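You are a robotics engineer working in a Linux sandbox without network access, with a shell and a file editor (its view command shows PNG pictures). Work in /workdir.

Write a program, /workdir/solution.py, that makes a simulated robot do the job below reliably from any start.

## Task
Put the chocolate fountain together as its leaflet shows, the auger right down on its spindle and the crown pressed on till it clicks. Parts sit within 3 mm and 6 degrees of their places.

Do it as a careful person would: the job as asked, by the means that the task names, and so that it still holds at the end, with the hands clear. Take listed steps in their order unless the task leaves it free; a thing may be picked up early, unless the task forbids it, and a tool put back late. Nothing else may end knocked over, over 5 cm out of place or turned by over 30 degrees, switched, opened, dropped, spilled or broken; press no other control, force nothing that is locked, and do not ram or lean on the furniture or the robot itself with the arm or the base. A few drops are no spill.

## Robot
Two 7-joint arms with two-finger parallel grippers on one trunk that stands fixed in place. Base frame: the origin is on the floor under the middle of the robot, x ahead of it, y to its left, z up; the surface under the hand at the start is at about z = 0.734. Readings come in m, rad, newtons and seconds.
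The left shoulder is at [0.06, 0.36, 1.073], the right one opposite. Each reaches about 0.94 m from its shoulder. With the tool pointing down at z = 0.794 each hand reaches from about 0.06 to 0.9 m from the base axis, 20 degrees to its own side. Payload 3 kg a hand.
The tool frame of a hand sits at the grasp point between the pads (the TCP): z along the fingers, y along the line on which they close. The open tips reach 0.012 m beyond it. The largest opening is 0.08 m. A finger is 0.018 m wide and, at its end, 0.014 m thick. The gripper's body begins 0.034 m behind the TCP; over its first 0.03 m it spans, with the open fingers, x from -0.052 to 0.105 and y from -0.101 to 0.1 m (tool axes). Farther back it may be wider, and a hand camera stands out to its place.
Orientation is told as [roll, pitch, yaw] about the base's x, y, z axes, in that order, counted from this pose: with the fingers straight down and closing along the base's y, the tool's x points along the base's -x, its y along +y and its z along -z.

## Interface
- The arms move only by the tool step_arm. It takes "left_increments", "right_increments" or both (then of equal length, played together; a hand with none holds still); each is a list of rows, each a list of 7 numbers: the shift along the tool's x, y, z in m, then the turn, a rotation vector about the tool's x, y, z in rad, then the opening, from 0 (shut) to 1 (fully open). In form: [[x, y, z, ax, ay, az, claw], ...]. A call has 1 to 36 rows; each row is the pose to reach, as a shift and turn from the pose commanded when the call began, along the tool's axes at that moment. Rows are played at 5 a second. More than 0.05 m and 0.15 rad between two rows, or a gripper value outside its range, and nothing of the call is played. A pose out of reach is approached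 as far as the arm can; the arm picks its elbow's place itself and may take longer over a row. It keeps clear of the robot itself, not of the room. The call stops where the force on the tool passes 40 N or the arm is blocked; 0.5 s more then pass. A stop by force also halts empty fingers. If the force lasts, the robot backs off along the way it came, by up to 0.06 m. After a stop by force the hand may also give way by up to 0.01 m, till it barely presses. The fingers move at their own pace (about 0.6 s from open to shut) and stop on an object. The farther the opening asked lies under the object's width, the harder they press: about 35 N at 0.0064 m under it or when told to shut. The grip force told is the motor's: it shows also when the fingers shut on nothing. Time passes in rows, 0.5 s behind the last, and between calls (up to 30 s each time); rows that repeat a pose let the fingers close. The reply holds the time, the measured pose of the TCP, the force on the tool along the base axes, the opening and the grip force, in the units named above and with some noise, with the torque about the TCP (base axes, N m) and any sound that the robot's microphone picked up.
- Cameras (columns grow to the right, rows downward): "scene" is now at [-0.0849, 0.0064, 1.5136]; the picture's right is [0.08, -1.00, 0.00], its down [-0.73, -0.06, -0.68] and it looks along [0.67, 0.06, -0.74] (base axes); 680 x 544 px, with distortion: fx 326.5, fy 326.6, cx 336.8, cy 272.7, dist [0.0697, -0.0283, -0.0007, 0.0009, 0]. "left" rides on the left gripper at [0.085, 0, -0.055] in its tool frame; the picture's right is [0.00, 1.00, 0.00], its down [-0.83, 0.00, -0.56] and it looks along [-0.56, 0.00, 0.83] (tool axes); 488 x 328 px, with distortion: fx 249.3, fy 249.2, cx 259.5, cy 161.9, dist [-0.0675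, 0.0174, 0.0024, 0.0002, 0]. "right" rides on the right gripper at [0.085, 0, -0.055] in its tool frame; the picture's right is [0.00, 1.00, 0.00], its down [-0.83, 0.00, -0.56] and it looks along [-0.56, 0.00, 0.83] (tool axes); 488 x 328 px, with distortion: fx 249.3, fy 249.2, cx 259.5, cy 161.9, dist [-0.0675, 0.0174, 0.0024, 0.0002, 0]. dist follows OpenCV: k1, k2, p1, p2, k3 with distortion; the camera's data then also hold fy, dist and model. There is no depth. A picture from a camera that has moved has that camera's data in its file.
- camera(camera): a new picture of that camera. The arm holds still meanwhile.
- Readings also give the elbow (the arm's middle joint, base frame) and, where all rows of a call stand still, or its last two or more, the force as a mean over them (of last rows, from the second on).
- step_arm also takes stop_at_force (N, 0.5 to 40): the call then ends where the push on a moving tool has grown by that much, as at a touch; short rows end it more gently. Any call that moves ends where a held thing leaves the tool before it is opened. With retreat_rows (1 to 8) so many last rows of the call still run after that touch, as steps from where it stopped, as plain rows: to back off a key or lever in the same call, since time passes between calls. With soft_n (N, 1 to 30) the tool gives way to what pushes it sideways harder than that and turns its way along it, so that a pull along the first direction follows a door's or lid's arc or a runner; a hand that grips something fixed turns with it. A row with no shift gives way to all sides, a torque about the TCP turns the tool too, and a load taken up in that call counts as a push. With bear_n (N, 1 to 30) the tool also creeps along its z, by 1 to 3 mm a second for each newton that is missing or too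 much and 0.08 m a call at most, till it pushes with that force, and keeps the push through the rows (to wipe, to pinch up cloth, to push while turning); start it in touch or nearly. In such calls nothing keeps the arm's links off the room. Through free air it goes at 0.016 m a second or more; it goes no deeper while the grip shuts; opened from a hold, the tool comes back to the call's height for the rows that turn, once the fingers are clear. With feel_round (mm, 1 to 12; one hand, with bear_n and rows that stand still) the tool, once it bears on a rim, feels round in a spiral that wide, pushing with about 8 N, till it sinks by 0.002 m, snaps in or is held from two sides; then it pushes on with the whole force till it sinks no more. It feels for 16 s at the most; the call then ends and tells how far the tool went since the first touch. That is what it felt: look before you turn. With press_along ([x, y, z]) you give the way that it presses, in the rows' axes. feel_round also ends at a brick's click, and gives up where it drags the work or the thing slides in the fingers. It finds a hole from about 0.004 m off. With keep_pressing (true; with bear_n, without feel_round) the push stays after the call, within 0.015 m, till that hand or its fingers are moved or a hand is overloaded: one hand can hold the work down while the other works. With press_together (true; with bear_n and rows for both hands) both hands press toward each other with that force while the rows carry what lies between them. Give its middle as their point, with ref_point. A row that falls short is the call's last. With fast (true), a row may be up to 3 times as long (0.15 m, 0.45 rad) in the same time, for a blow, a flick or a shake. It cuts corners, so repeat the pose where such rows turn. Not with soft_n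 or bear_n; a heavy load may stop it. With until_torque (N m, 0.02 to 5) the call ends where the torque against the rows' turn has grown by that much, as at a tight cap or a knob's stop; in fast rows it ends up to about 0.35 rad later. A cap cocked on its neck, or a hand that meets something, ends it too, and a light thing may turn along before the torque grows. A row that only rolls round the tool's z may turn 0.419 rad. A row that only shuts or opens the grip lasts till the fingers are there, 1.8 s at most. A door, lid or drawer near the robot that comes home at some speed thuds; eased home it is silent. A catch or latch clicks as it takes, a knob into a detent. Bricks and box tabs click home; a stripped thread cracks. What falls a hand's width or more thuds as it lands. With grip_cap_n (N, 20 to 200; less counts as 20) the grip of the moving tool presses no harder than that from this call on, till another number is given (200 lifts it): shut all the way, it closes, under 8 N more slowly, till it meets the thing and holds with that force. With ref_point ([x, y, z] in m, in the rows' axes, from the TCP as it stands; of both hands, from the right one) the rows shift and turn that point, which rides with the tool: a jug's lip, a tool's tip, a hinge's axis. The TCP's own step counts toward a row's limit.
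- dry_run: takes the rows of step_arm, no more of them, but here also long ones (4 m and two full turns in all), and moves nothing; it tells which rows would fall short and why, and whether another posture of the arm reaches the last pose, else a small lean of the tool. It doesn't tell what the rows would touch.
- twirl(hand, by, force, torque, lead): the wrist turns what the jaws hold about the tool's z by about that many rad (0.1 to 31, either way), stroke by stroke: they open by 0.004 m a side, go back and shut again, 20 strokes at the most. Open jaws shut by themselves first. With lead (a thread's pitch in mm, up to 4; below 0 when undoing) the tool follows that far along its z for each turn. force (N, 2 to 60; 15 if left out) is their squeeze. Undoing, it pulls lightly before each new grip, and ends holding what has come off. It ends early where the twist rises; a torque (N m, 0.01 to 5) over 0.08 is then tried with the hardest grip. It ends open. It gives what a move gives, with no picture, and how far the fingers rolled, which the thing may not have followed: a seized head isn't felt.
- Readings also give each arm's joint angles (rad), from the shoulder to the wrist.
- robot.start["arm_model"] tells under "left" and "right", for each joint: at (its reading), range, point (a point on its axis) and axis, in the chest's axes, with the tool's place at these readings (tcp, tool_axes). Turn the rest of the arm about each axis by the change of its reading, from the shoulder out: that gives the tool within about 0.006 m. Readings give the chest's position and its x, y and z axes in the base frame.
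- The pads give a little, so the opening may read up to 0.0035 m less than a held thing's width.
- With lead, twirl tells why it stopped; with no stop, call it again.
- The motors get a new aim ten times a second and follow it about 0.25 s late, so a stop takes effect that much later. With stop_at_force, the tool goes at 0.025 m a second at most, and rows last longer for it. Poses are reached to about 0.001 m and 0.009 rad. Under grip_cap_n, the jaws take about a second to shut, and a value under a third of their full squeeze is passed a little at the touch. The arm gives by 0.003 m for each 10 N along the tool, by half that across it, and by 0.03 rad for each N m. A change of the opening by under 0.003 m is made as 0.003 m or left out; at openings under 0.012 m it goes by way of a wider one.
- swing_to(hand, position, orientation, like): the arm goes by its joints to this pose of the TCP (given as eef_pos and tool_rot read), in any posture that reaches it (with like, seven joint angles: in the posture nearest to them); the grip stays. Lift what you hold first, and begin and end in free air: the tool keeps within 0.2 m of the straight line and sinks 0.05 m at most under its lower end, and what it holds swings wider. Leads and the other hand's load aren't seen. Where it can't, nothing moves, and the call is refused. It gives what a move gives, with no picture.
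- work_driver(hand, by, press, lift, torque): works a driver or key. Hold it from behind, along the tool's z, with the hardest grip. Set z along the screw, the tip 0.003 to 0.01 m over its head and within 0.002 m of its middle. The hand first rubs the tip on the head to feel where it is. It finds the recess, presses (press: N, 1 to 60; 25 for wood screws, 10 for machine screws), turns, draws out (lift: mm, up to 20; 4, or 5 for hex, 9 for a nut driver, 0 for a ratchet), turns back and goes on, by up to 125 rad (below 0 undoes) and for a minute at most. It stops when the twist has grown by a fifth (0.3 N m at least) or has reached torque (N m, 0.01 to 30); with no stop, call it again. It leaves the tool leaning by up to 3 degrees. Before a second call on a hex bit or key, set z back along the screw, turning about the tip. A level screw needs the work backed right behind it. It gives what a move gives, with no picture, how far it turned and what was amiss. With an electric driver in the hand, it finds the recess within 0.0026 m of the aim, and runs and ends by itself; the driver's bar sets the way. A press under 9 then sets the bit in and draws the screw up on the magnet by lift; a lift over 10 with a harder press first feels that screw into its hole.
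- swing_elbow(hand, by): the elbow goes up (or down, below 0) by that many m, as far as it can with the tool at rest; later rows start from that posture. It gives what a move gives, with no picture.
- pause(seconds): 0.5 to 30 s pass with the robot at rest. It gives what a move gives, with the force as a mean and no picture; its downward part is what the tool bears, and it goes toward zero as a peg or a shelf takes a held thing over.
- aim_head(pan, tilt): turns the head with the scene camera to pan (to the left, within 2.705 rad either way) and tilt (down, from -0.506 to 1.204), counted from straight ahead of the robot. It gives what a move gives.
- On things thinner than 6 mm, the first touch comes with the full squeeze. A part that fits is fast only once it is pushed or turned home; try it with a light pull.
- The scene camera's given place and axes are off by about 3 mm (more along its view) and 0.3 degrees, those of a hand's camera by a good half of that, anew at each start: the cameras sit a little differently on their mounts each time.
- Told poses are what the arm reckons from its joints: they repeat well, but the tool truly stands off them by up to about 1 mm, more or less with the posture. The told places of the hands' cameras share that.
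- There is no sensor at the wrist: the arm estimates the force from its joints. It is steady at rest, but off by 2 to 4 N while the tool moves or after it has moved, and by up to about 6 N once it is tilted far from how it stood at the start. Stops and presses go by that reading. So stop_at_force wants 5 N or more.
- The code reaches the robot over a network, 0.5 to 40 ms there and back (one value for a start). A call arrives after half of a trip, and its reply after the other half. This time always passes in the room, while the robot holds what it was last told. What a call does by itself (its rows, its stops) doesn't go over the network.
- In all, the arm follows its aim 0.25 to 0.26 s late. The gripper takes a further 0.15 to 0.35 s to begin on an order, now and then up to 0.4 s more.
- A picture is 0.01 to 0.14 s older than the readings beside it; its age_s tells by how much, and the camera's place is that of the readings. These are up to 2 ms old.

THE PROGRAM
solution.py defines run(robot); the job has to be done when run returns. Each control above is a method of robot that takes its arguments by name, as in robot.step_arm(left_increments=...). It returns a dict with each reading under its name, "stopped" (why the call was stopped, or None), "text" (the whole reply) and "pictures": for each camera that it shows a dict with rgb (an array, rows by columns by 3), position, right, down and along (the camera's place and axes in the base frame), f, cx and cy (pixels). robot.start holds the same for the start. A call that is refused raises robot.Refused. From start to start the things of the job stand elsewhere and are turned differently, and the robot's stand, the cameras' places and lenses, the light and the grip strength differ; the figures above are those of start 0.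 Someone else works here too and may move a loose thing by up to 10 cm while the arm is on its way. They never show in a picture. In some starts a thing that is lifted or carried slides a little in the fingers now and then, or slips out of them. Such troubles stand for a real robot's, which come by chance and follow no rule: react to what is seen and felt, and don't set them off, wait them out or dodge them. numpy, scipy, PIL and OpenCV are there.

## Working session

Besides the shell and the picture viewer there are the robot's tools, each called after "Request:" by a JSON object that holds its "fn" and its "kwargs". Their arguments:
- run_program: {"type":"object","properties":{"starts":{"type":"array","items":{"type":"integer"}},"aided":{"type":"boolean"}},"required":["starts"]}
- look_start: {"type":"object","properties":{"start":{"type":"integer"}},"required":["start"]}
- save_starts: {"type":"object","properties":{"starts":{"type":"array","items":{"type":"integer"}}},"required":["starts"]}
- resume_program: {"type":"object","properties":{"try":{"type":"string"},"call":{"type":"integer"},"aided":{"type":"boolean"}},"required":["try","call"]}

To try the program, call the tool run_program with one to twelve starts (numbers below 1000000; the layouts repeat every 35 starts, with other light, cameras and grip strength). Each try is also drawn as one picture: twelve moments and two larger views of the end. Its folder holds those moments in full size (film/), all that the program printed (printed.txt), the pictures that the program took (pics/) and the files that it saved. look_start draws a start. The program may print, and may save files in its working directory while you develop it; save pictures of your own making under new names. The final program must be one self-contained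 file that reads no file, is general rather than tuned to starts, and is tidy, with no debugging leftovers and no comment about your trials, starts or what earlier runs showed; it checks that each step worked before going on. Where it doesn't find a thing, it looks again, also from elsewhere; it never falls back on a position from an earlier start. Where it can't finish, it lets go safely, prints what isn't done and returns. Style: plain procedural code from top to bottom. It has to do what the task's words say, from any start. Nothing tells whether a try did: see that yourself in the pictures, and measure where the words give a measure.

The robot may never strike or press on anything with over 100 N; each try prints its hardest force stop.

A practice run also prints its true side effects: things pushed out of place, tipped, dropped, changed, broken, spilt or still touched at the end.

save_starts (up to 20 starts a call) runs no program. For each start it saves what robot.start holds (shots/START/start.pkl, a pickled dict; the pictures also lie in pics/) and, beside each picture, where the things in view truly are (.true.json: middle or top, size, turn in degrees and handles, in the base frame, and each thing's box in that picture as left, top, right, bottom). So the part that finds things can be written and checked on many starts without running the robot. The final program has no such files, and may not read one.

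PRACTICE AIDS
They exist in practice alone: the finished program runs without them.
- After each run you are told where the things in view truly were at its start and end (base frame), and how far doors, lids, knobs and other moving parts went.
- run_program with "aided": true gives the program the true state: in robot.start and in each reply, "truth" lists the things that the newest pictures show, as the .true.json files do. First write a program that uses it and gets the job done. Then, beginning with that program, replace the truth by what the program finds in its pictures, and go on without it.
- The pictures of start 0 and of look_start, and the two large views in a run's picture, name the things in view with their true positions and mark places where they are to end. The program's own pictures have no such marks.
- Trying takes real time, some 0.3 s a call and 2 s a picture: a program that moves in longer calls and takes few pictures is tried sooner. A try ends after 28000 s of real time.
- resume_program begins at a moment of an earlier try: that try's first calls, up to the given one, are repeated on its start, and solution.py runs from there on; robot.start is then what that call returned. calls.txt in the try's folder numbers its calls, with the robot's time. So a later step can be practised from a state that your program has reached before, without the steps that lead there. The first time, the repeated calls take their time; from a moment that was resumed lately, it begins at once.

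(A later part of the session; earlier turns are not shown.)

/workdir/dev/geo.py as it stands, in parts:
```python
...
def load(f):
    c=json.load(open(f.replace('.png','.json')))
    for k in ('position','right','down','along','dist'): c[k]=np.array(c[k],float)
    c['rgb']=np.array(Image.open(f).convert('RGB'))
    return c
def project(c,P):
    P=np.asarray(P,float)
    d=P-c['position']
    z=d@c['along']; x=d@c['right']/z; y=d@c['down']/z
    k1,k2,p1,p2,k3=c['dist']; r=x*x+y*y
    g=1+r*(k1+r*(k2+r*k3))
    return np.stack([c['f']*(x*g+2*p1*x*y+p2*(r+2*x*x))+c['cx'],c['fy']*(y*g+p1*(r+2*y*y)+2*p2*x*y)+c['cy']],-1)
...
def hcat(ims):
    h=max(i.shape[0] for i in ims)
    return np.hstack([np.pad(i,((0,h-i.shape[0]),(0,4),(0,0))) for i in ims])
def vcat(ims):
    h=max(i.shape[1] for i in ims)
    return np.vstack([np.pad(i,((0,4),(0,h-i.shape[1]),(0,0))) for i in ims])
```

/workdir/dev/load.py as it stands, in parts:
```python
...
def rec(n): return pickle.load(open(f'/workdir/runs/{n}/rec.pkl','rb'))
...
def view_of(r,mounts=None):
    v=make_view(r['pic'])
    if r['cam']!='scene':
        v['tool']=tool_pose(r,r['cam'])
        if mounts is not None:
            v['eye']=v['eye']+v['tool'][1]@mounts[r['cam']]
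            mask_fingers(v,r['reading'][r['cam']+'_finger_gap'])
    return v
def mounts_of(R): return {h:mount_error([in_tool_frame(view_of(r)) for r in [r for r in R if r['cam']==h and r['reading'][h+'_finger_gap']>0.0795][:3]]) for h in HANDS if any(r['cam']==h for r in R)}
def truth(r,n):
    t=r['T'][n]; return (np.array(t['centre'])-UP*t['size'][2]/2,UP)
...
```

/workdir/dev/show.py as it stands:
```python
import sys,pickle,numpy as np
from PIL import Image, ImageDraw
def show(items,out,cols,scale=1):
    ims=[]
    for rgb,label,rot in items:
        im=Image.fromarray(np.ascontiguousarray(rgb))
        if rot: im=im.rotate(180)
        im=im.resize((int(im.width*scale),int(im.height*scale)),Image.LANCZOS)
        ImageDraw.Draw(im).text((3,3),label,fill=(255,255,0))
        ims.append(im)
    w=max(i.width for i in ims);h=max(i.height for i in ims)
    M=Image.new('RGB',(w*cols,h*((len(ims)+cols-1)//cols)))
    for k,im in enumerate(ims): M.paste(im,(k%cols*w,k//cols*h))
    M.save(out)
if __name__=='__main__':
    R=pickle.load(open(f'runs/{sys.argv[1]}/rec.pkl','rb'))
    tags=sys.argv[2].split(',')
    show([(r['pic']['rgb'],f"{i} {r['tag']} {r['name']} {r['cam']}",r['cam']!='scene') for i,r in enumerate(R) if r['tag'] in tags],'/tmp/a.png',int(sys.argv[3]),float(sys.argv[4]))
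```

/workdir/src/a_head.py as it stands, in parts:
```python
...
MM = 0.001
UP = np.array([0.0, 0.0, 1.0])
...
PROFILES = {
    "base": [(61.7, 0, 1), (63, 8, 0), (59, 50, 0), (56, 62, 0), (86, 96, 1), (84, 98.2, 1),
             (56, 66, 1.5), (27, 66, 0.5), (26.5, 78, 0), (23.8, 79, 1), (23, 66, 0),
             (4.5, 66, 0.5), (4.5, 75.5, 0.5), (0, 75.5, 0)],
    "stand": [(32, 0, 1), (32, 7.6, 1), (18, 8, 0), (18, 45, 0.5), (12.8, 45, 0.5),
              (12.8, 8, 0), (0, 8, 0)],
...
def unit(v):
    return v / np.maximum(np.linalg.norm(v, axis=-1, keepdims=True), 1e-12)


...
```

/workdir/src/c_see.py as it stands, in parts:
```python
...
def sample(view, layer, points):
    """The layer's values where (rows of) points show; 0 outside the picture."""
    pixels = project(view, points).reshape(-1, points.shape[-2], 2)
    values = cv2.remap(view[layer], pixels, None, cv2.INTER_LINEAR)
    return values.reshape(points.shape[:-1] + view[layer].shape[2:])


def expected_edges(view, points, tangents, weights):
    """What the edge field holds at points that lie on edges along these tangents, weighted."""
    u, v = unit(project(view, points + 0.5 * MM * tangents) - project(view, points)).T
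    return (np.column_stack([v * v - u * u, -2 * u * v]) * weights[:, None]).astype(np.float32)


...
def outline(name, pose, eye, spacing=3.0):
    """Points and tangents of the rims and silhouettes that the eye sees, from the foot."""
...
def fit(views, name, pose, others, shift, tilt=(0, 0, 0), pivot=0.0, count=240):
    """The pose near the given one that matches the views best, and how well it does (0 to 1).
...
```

View /tmp/a.png

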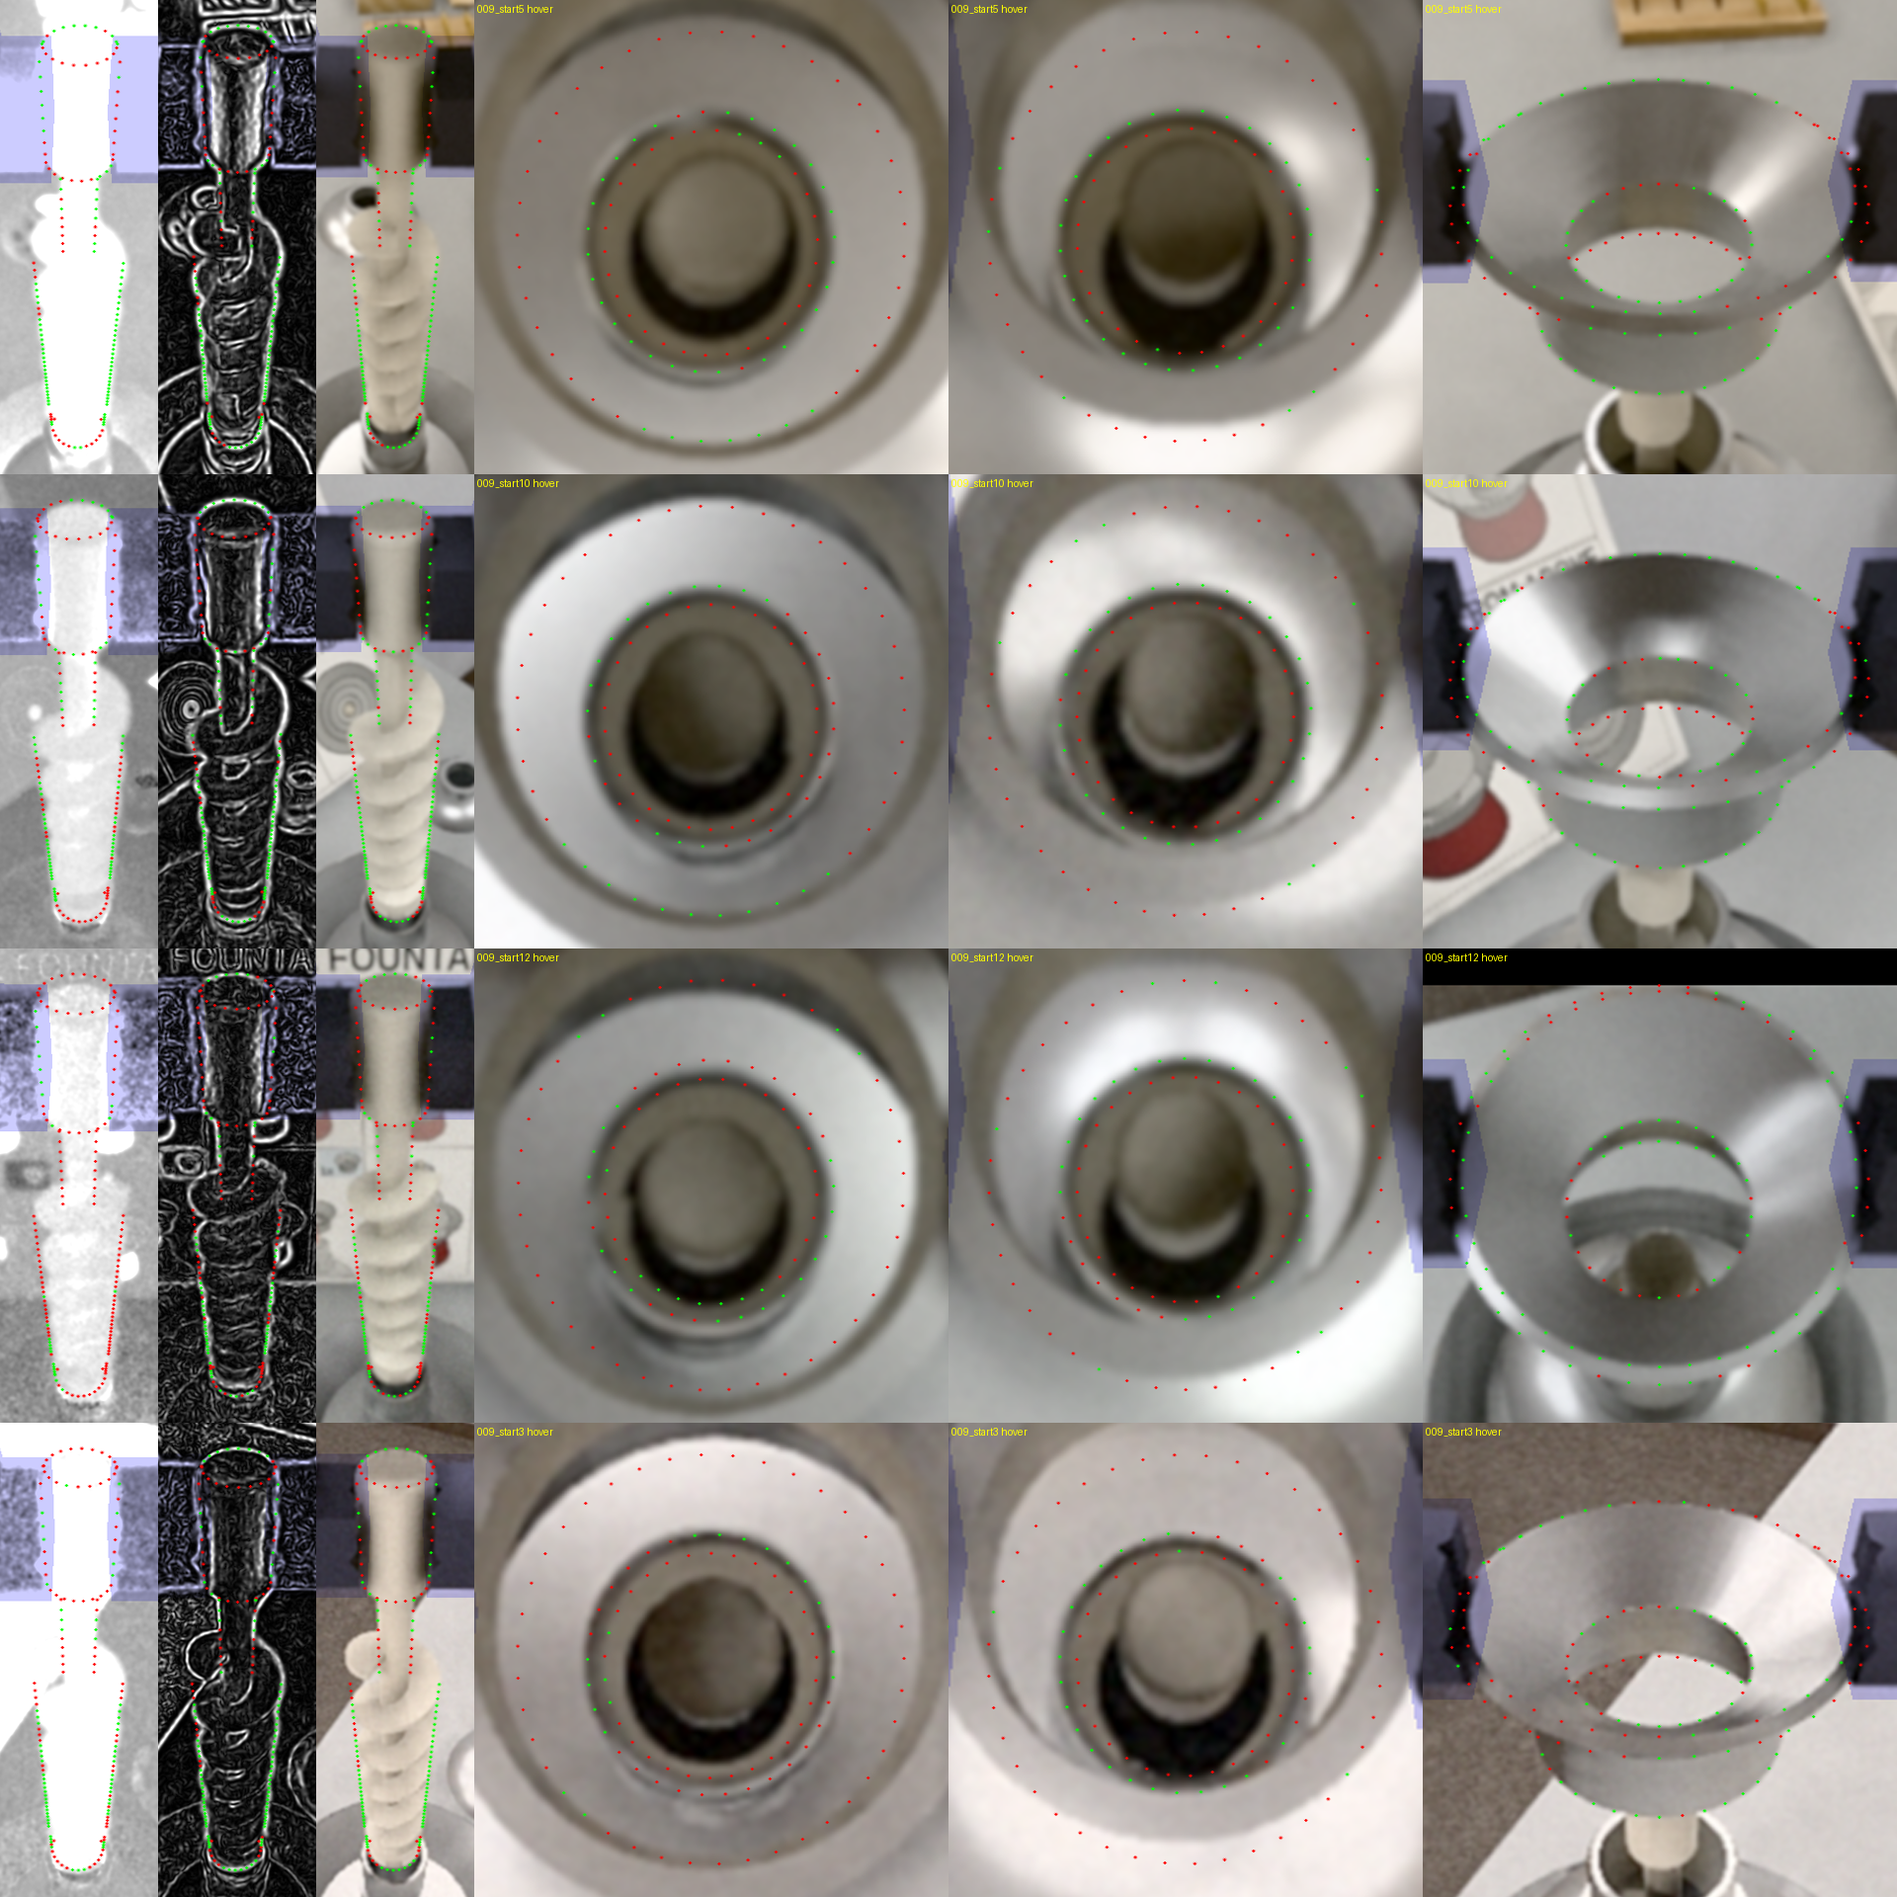

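```bash
cd /workdir && cat > dev/v6.py <<'EOF'
from load import *
runs=sorted(os.path.basename(os.path.dirname(f)) for f in glob.glob('runs/00[89]*/rec.pkl'))
S={'crown':[],'auger':[]}
for rn in runs:
    R=rec(rn); M=mounts_of(R)
    for r in R:
        n=r['name']
        if n in S and r['tag'] in('near','at','grip','over','hover','check') and r['T'][n]['tilt']==0 and n in r['fresh']:
            v=view_of(r,M); th={k:truth(r,k) for k in PROFILES if k in r['T']}
            q=project(v,th[n][0]+outline(n,th[n],v['eye'])[0]); lo=np.clip(q.min(0)-60,0,None).astype(int); hi=(q.max(0)+60).astype(int)
            u={k:v[k][lo[1]:hi[1],lo[0]:hi[0]].copy() for k in ('tints','edges','free','rgb')}
            if u['free'].size>1000: S[n].append((dict(u,eye=v['eye'],tool=v['tool'],matrix=np.array([[1,0,-lo[0]],[0,1,-lo[1]],[0,0,1]])@v['matrix']),th,rn,r['tag']))
pickle.dump(S,open('/tmp/S2.pkl','wb'))
EOF
python3 dev/v6.py; cat > dev/v7.py <<'EOF'
from load import *
from geo import hcat,vcat
from PIL import Image
S=pickle.load(open('/tmp/S2.pkl','rb'))
rr,zz=np.meshgrid(np.arange(8,32,.2),np.arange(-4,27,.2)); ims=[]
for lo,hi in ((0,60),(60,120),(120,180)):
    A=0;N=0
    for v,th,rn,tag in S['crown']:
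        f=th['crown'][0]; e=unit(v['eye']-f); g,_=fit([v],'crown',(f,UP),th,(1,1,1),count=96); d=g[0]-f; f=f+d-e*(d@e)
        a=np.arctan2(e[1],e[0])+np.radians(np.r_[np.linspace(lo,hi,6),-np.linspace(lo,hi,6)]); o=np.stack([np.cos(a),np.sin(a),0*a],1)
        Q=f+(rr.reshape(-1,1,1)*o+zz.reshape(-1,1,1)*UP)*MM; T=np.broadcast_to(np.cross(o,UP),Q.shape)
        E=expected_edges(v,Q.reshape(-1,3),T.reshape(-1,3),np.ones(Q.size//3)).reshape(len(Q),-1,2)
        A=A+(sample(v,'edges',Q)*E).sum(2).mean(1).reshape(rr.shape); N+=1
    ims.append(A/N)
out=[]
for a in ims+[sum(ims)/3]:
    im=cv2.applyColorMap((np.clip(a/.7,0,1)*255).astype(np.uint8),cv2.COLORMAP_INFERNO)[...,::-1]
    im=cv2.warpAffine(np.ascontiguousarray(im),np.array([[4.,0,0],[0,4,0]]),(480,620),flags=cv2.INTER_CUBIC)
    for r,z,_ in PROFILES['crown']: cv2.circle(im,(int((r-8)*20),int((z+4)*20)),2,(0,255,0),-1)
    out.append(im[::-1])
row=[]
for v,th,rn,tag in [s for s in S['auger'] if s[3] in('over','at')][:14]:
    f=th['auger'][0]; e=unit((v['eye']-f)*[1,1,0]); u,z=np.meshgrid(np.arange(-16,16,.25),np.arange(185,-35,-.25))
    Q=f+(u[...,None]*np.cross(UP,e)+z[...,None]*UP)*MM; im=np.clip(sample(v,'rgb',Q),0,255).astype(np.uint8)
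    im[20::40,:8]=(0,255,0); row.append(im)
Image.fromarray(vcat([hcat(out),hcat(row)])).save('/tmp/a.png')
EOF
python3 dev/v7.py
```

```text
(no output)
```

View /tmp/a.png

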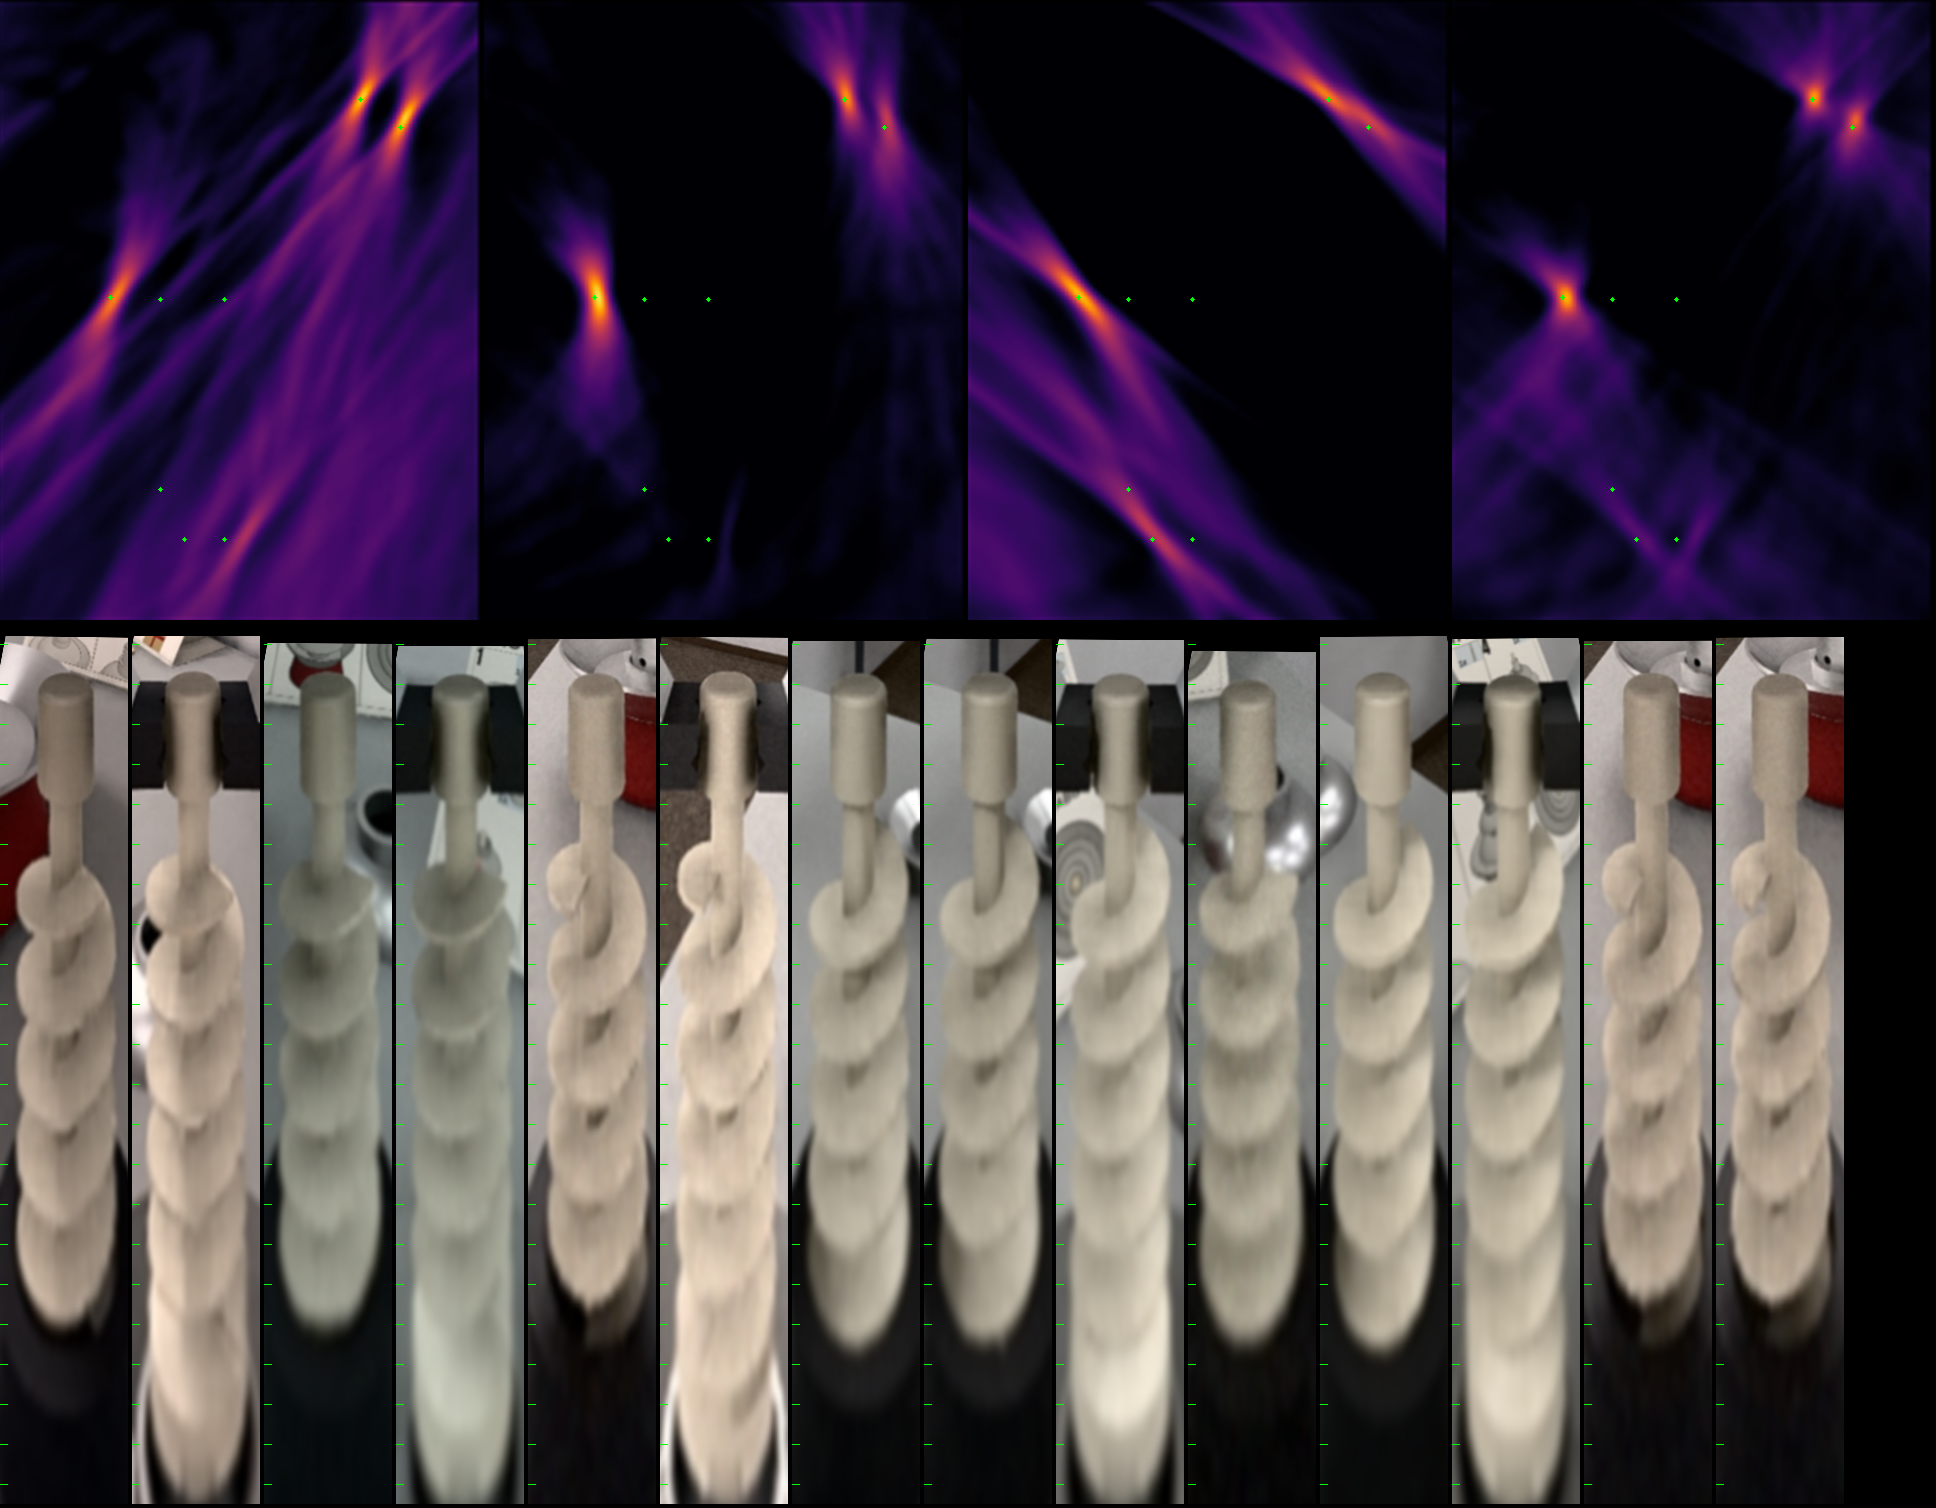

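```bash
cd /workdir && grep -h -E "model allows|down to|press|LOST|SLID" runs/009_start{3,4,5,9}/log.txt | cut -c1-170 | head -70; grep -h -E "^(large|small) tier|model" runs/009*/log.txt | cut -c1-40 | paste - - | head -30
```

```text
  down to 64.9 seat 66 [0.3, 1.0, 3.3] True True
  LOST auger carry rose [56. 58. 51.] dt 1.9 now [ 0.  0. 85.] tilt 0 from base [-160. -164.   93.] hand 148.0 
  down to 66.3 seat 66 [-0.3, 0.6, 5.1] True True
  model allows down to 132 seat 99
  down to 98.8 seat 99 [3.0, -1.7, 1.7] False True
  model allows down to 146 seat 148
  down to 148.2 seat 148 [-2.1, -0.9, -1.6] False True
  down to 195.0 seat 194 [0.2, 1.5, 7.0] True True
   press 15 194.9 [-1.1, 2.8, 15.0] 
   press 30 190.4 [-4.4, 2.8, 28.4] snap
  down to 65.6 seat 66 [0.0, -0.6, 2.4] False True
  down to 66.9 seat 66 [-0.5, 0.4, -1.4] False True
  model allows down to 133 seat 99
  down to 100.0 seat 99 [0.0, 0.9, 0.5] False True
  model allows down to 146 seat 148
  down to 148.8 seat 148 [1.1, 1.2, 1.0] False True
  LOST crown carry rose [69. 44. 89.] dt 2.2 now [81. 58. 11.] tilt 0 from base [-127.  -78.   11.] hand 168.0 
  SLID crown [ 0.2  0.  -1.3] tilt 4
  down to 197.1 seat 194 [-1.1, 0.4, 2.1] False True
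   press 15 195.3 [-2.0, 0.2, 13.9] 
   press 30 195.0 [-7.9, 2.0, 29.9] 
  down to 66.2 seat 66 [-0.1, 0.9, 1.9] False True
  down to 66.5 seat 66 [-0.3, 0.7, 1.3] False True
  model allows down to 105 seat 99
  down to 100.1 seat 99 [0.5, 0.4, 1.3] False True
  model allows down to 146 seat 148
  down to 148.3 seat 148 [0.9, 1.1, 4.6] True True
  down to 195.9 seat 194 [0.9, 0.5, 1.4] False True
   press 15 195.5 [-2.2, 1.7, 14.4] 
   press 30 190.9 [-5.2, 1.7, 30.0] snap
  down to 65.1 seat 66 [-1.1, 2.0, 2.0] True True
  down to 73.1 seat 66 [0.1, 1.0, -0.2] False True
  model allows down to 133 seat 99
  down to 98.8 seat 99 [0.4, 1.4, 4.9] True True
  model allows down to 146 seat 148
  down to 148.4 seat 148 [0.2, -3.6, 1.3] False True
  down to 194.8 seat 194 [0.3, -0.8, 2.5] True True
   press 15 194.0 [-1.2, -0.7, 14.5] 
   press 30 191.5 [-2.8, -3.4, 29.0] snap
large tier left lean -50 cost 0.43 [-0.3	large tier left lean -50 cost 0.50 [-0.2
large tier left lean -50 cost 0.40 [-0.2	  model allows down to 132 seat 99
small tier right lean -45 cost 0.58 [-0.	  model allows down to 146 seat 148
large tier right lean -50 cost 0.45 [ 1.	  model allows down to 131 seat 99
small tier right lean -45 cost 0.52 [0.2	  model allows down to 146 seat 148
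large tier left lean -50 cost 0.51 [-0.0	  model allows down to 133 seat 99
small tier left lean -45 cost 0.36 [ 1.1	  model allows down to 173 seat 148
large tier left lean -50 cost 0.82 [-0.1	  model allows down to 132 seat 99
small tier left lean -45 cost 0.38 [ 0.8	small tier left lean -45 cost 0.30 [ 0.9
  model allows down to 146 seat 148	large tier left lean -50 cost 0.81 [-0.1
  model allows down to 133 seat 99	small tier left lean -45 cost 0.37 [ 0.8
  model allows down to 146 seat 148	large tier left lean -50 cost 0.66 [ 0.2
  model allows down to 105 seat 99	small tier left lean -45 cost 0.33 [ 0.9
  model allows down to 146 seat 148	large tier left lean -28 cost 3.23 [ 0.2
  model allows down to 164 seat 99	small tier left lean -45 cost 0.42 [ 0.9
  model allows down to 146 seat 148	large tier left lean -50 cost 0.66 [-0.1
  model allows down to 105 seat 99	small tier left lean -45 cost 0.43 [ 0.8
  model allows down to 146 seat 148	large tier left lean -50 cost 0.43 [-0.0
  model allows down to 133 seat 99	small tier left lean -45 cost 0.51 [ 1.1
  model allows down to 146 seat 148	large tier left lean -50 cost 0.43 [-0.2
  model allows down to 133 seat 99	small tier right lean -45 cost 0.53 [0.1
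  model allows down to 146 seat 148	
```

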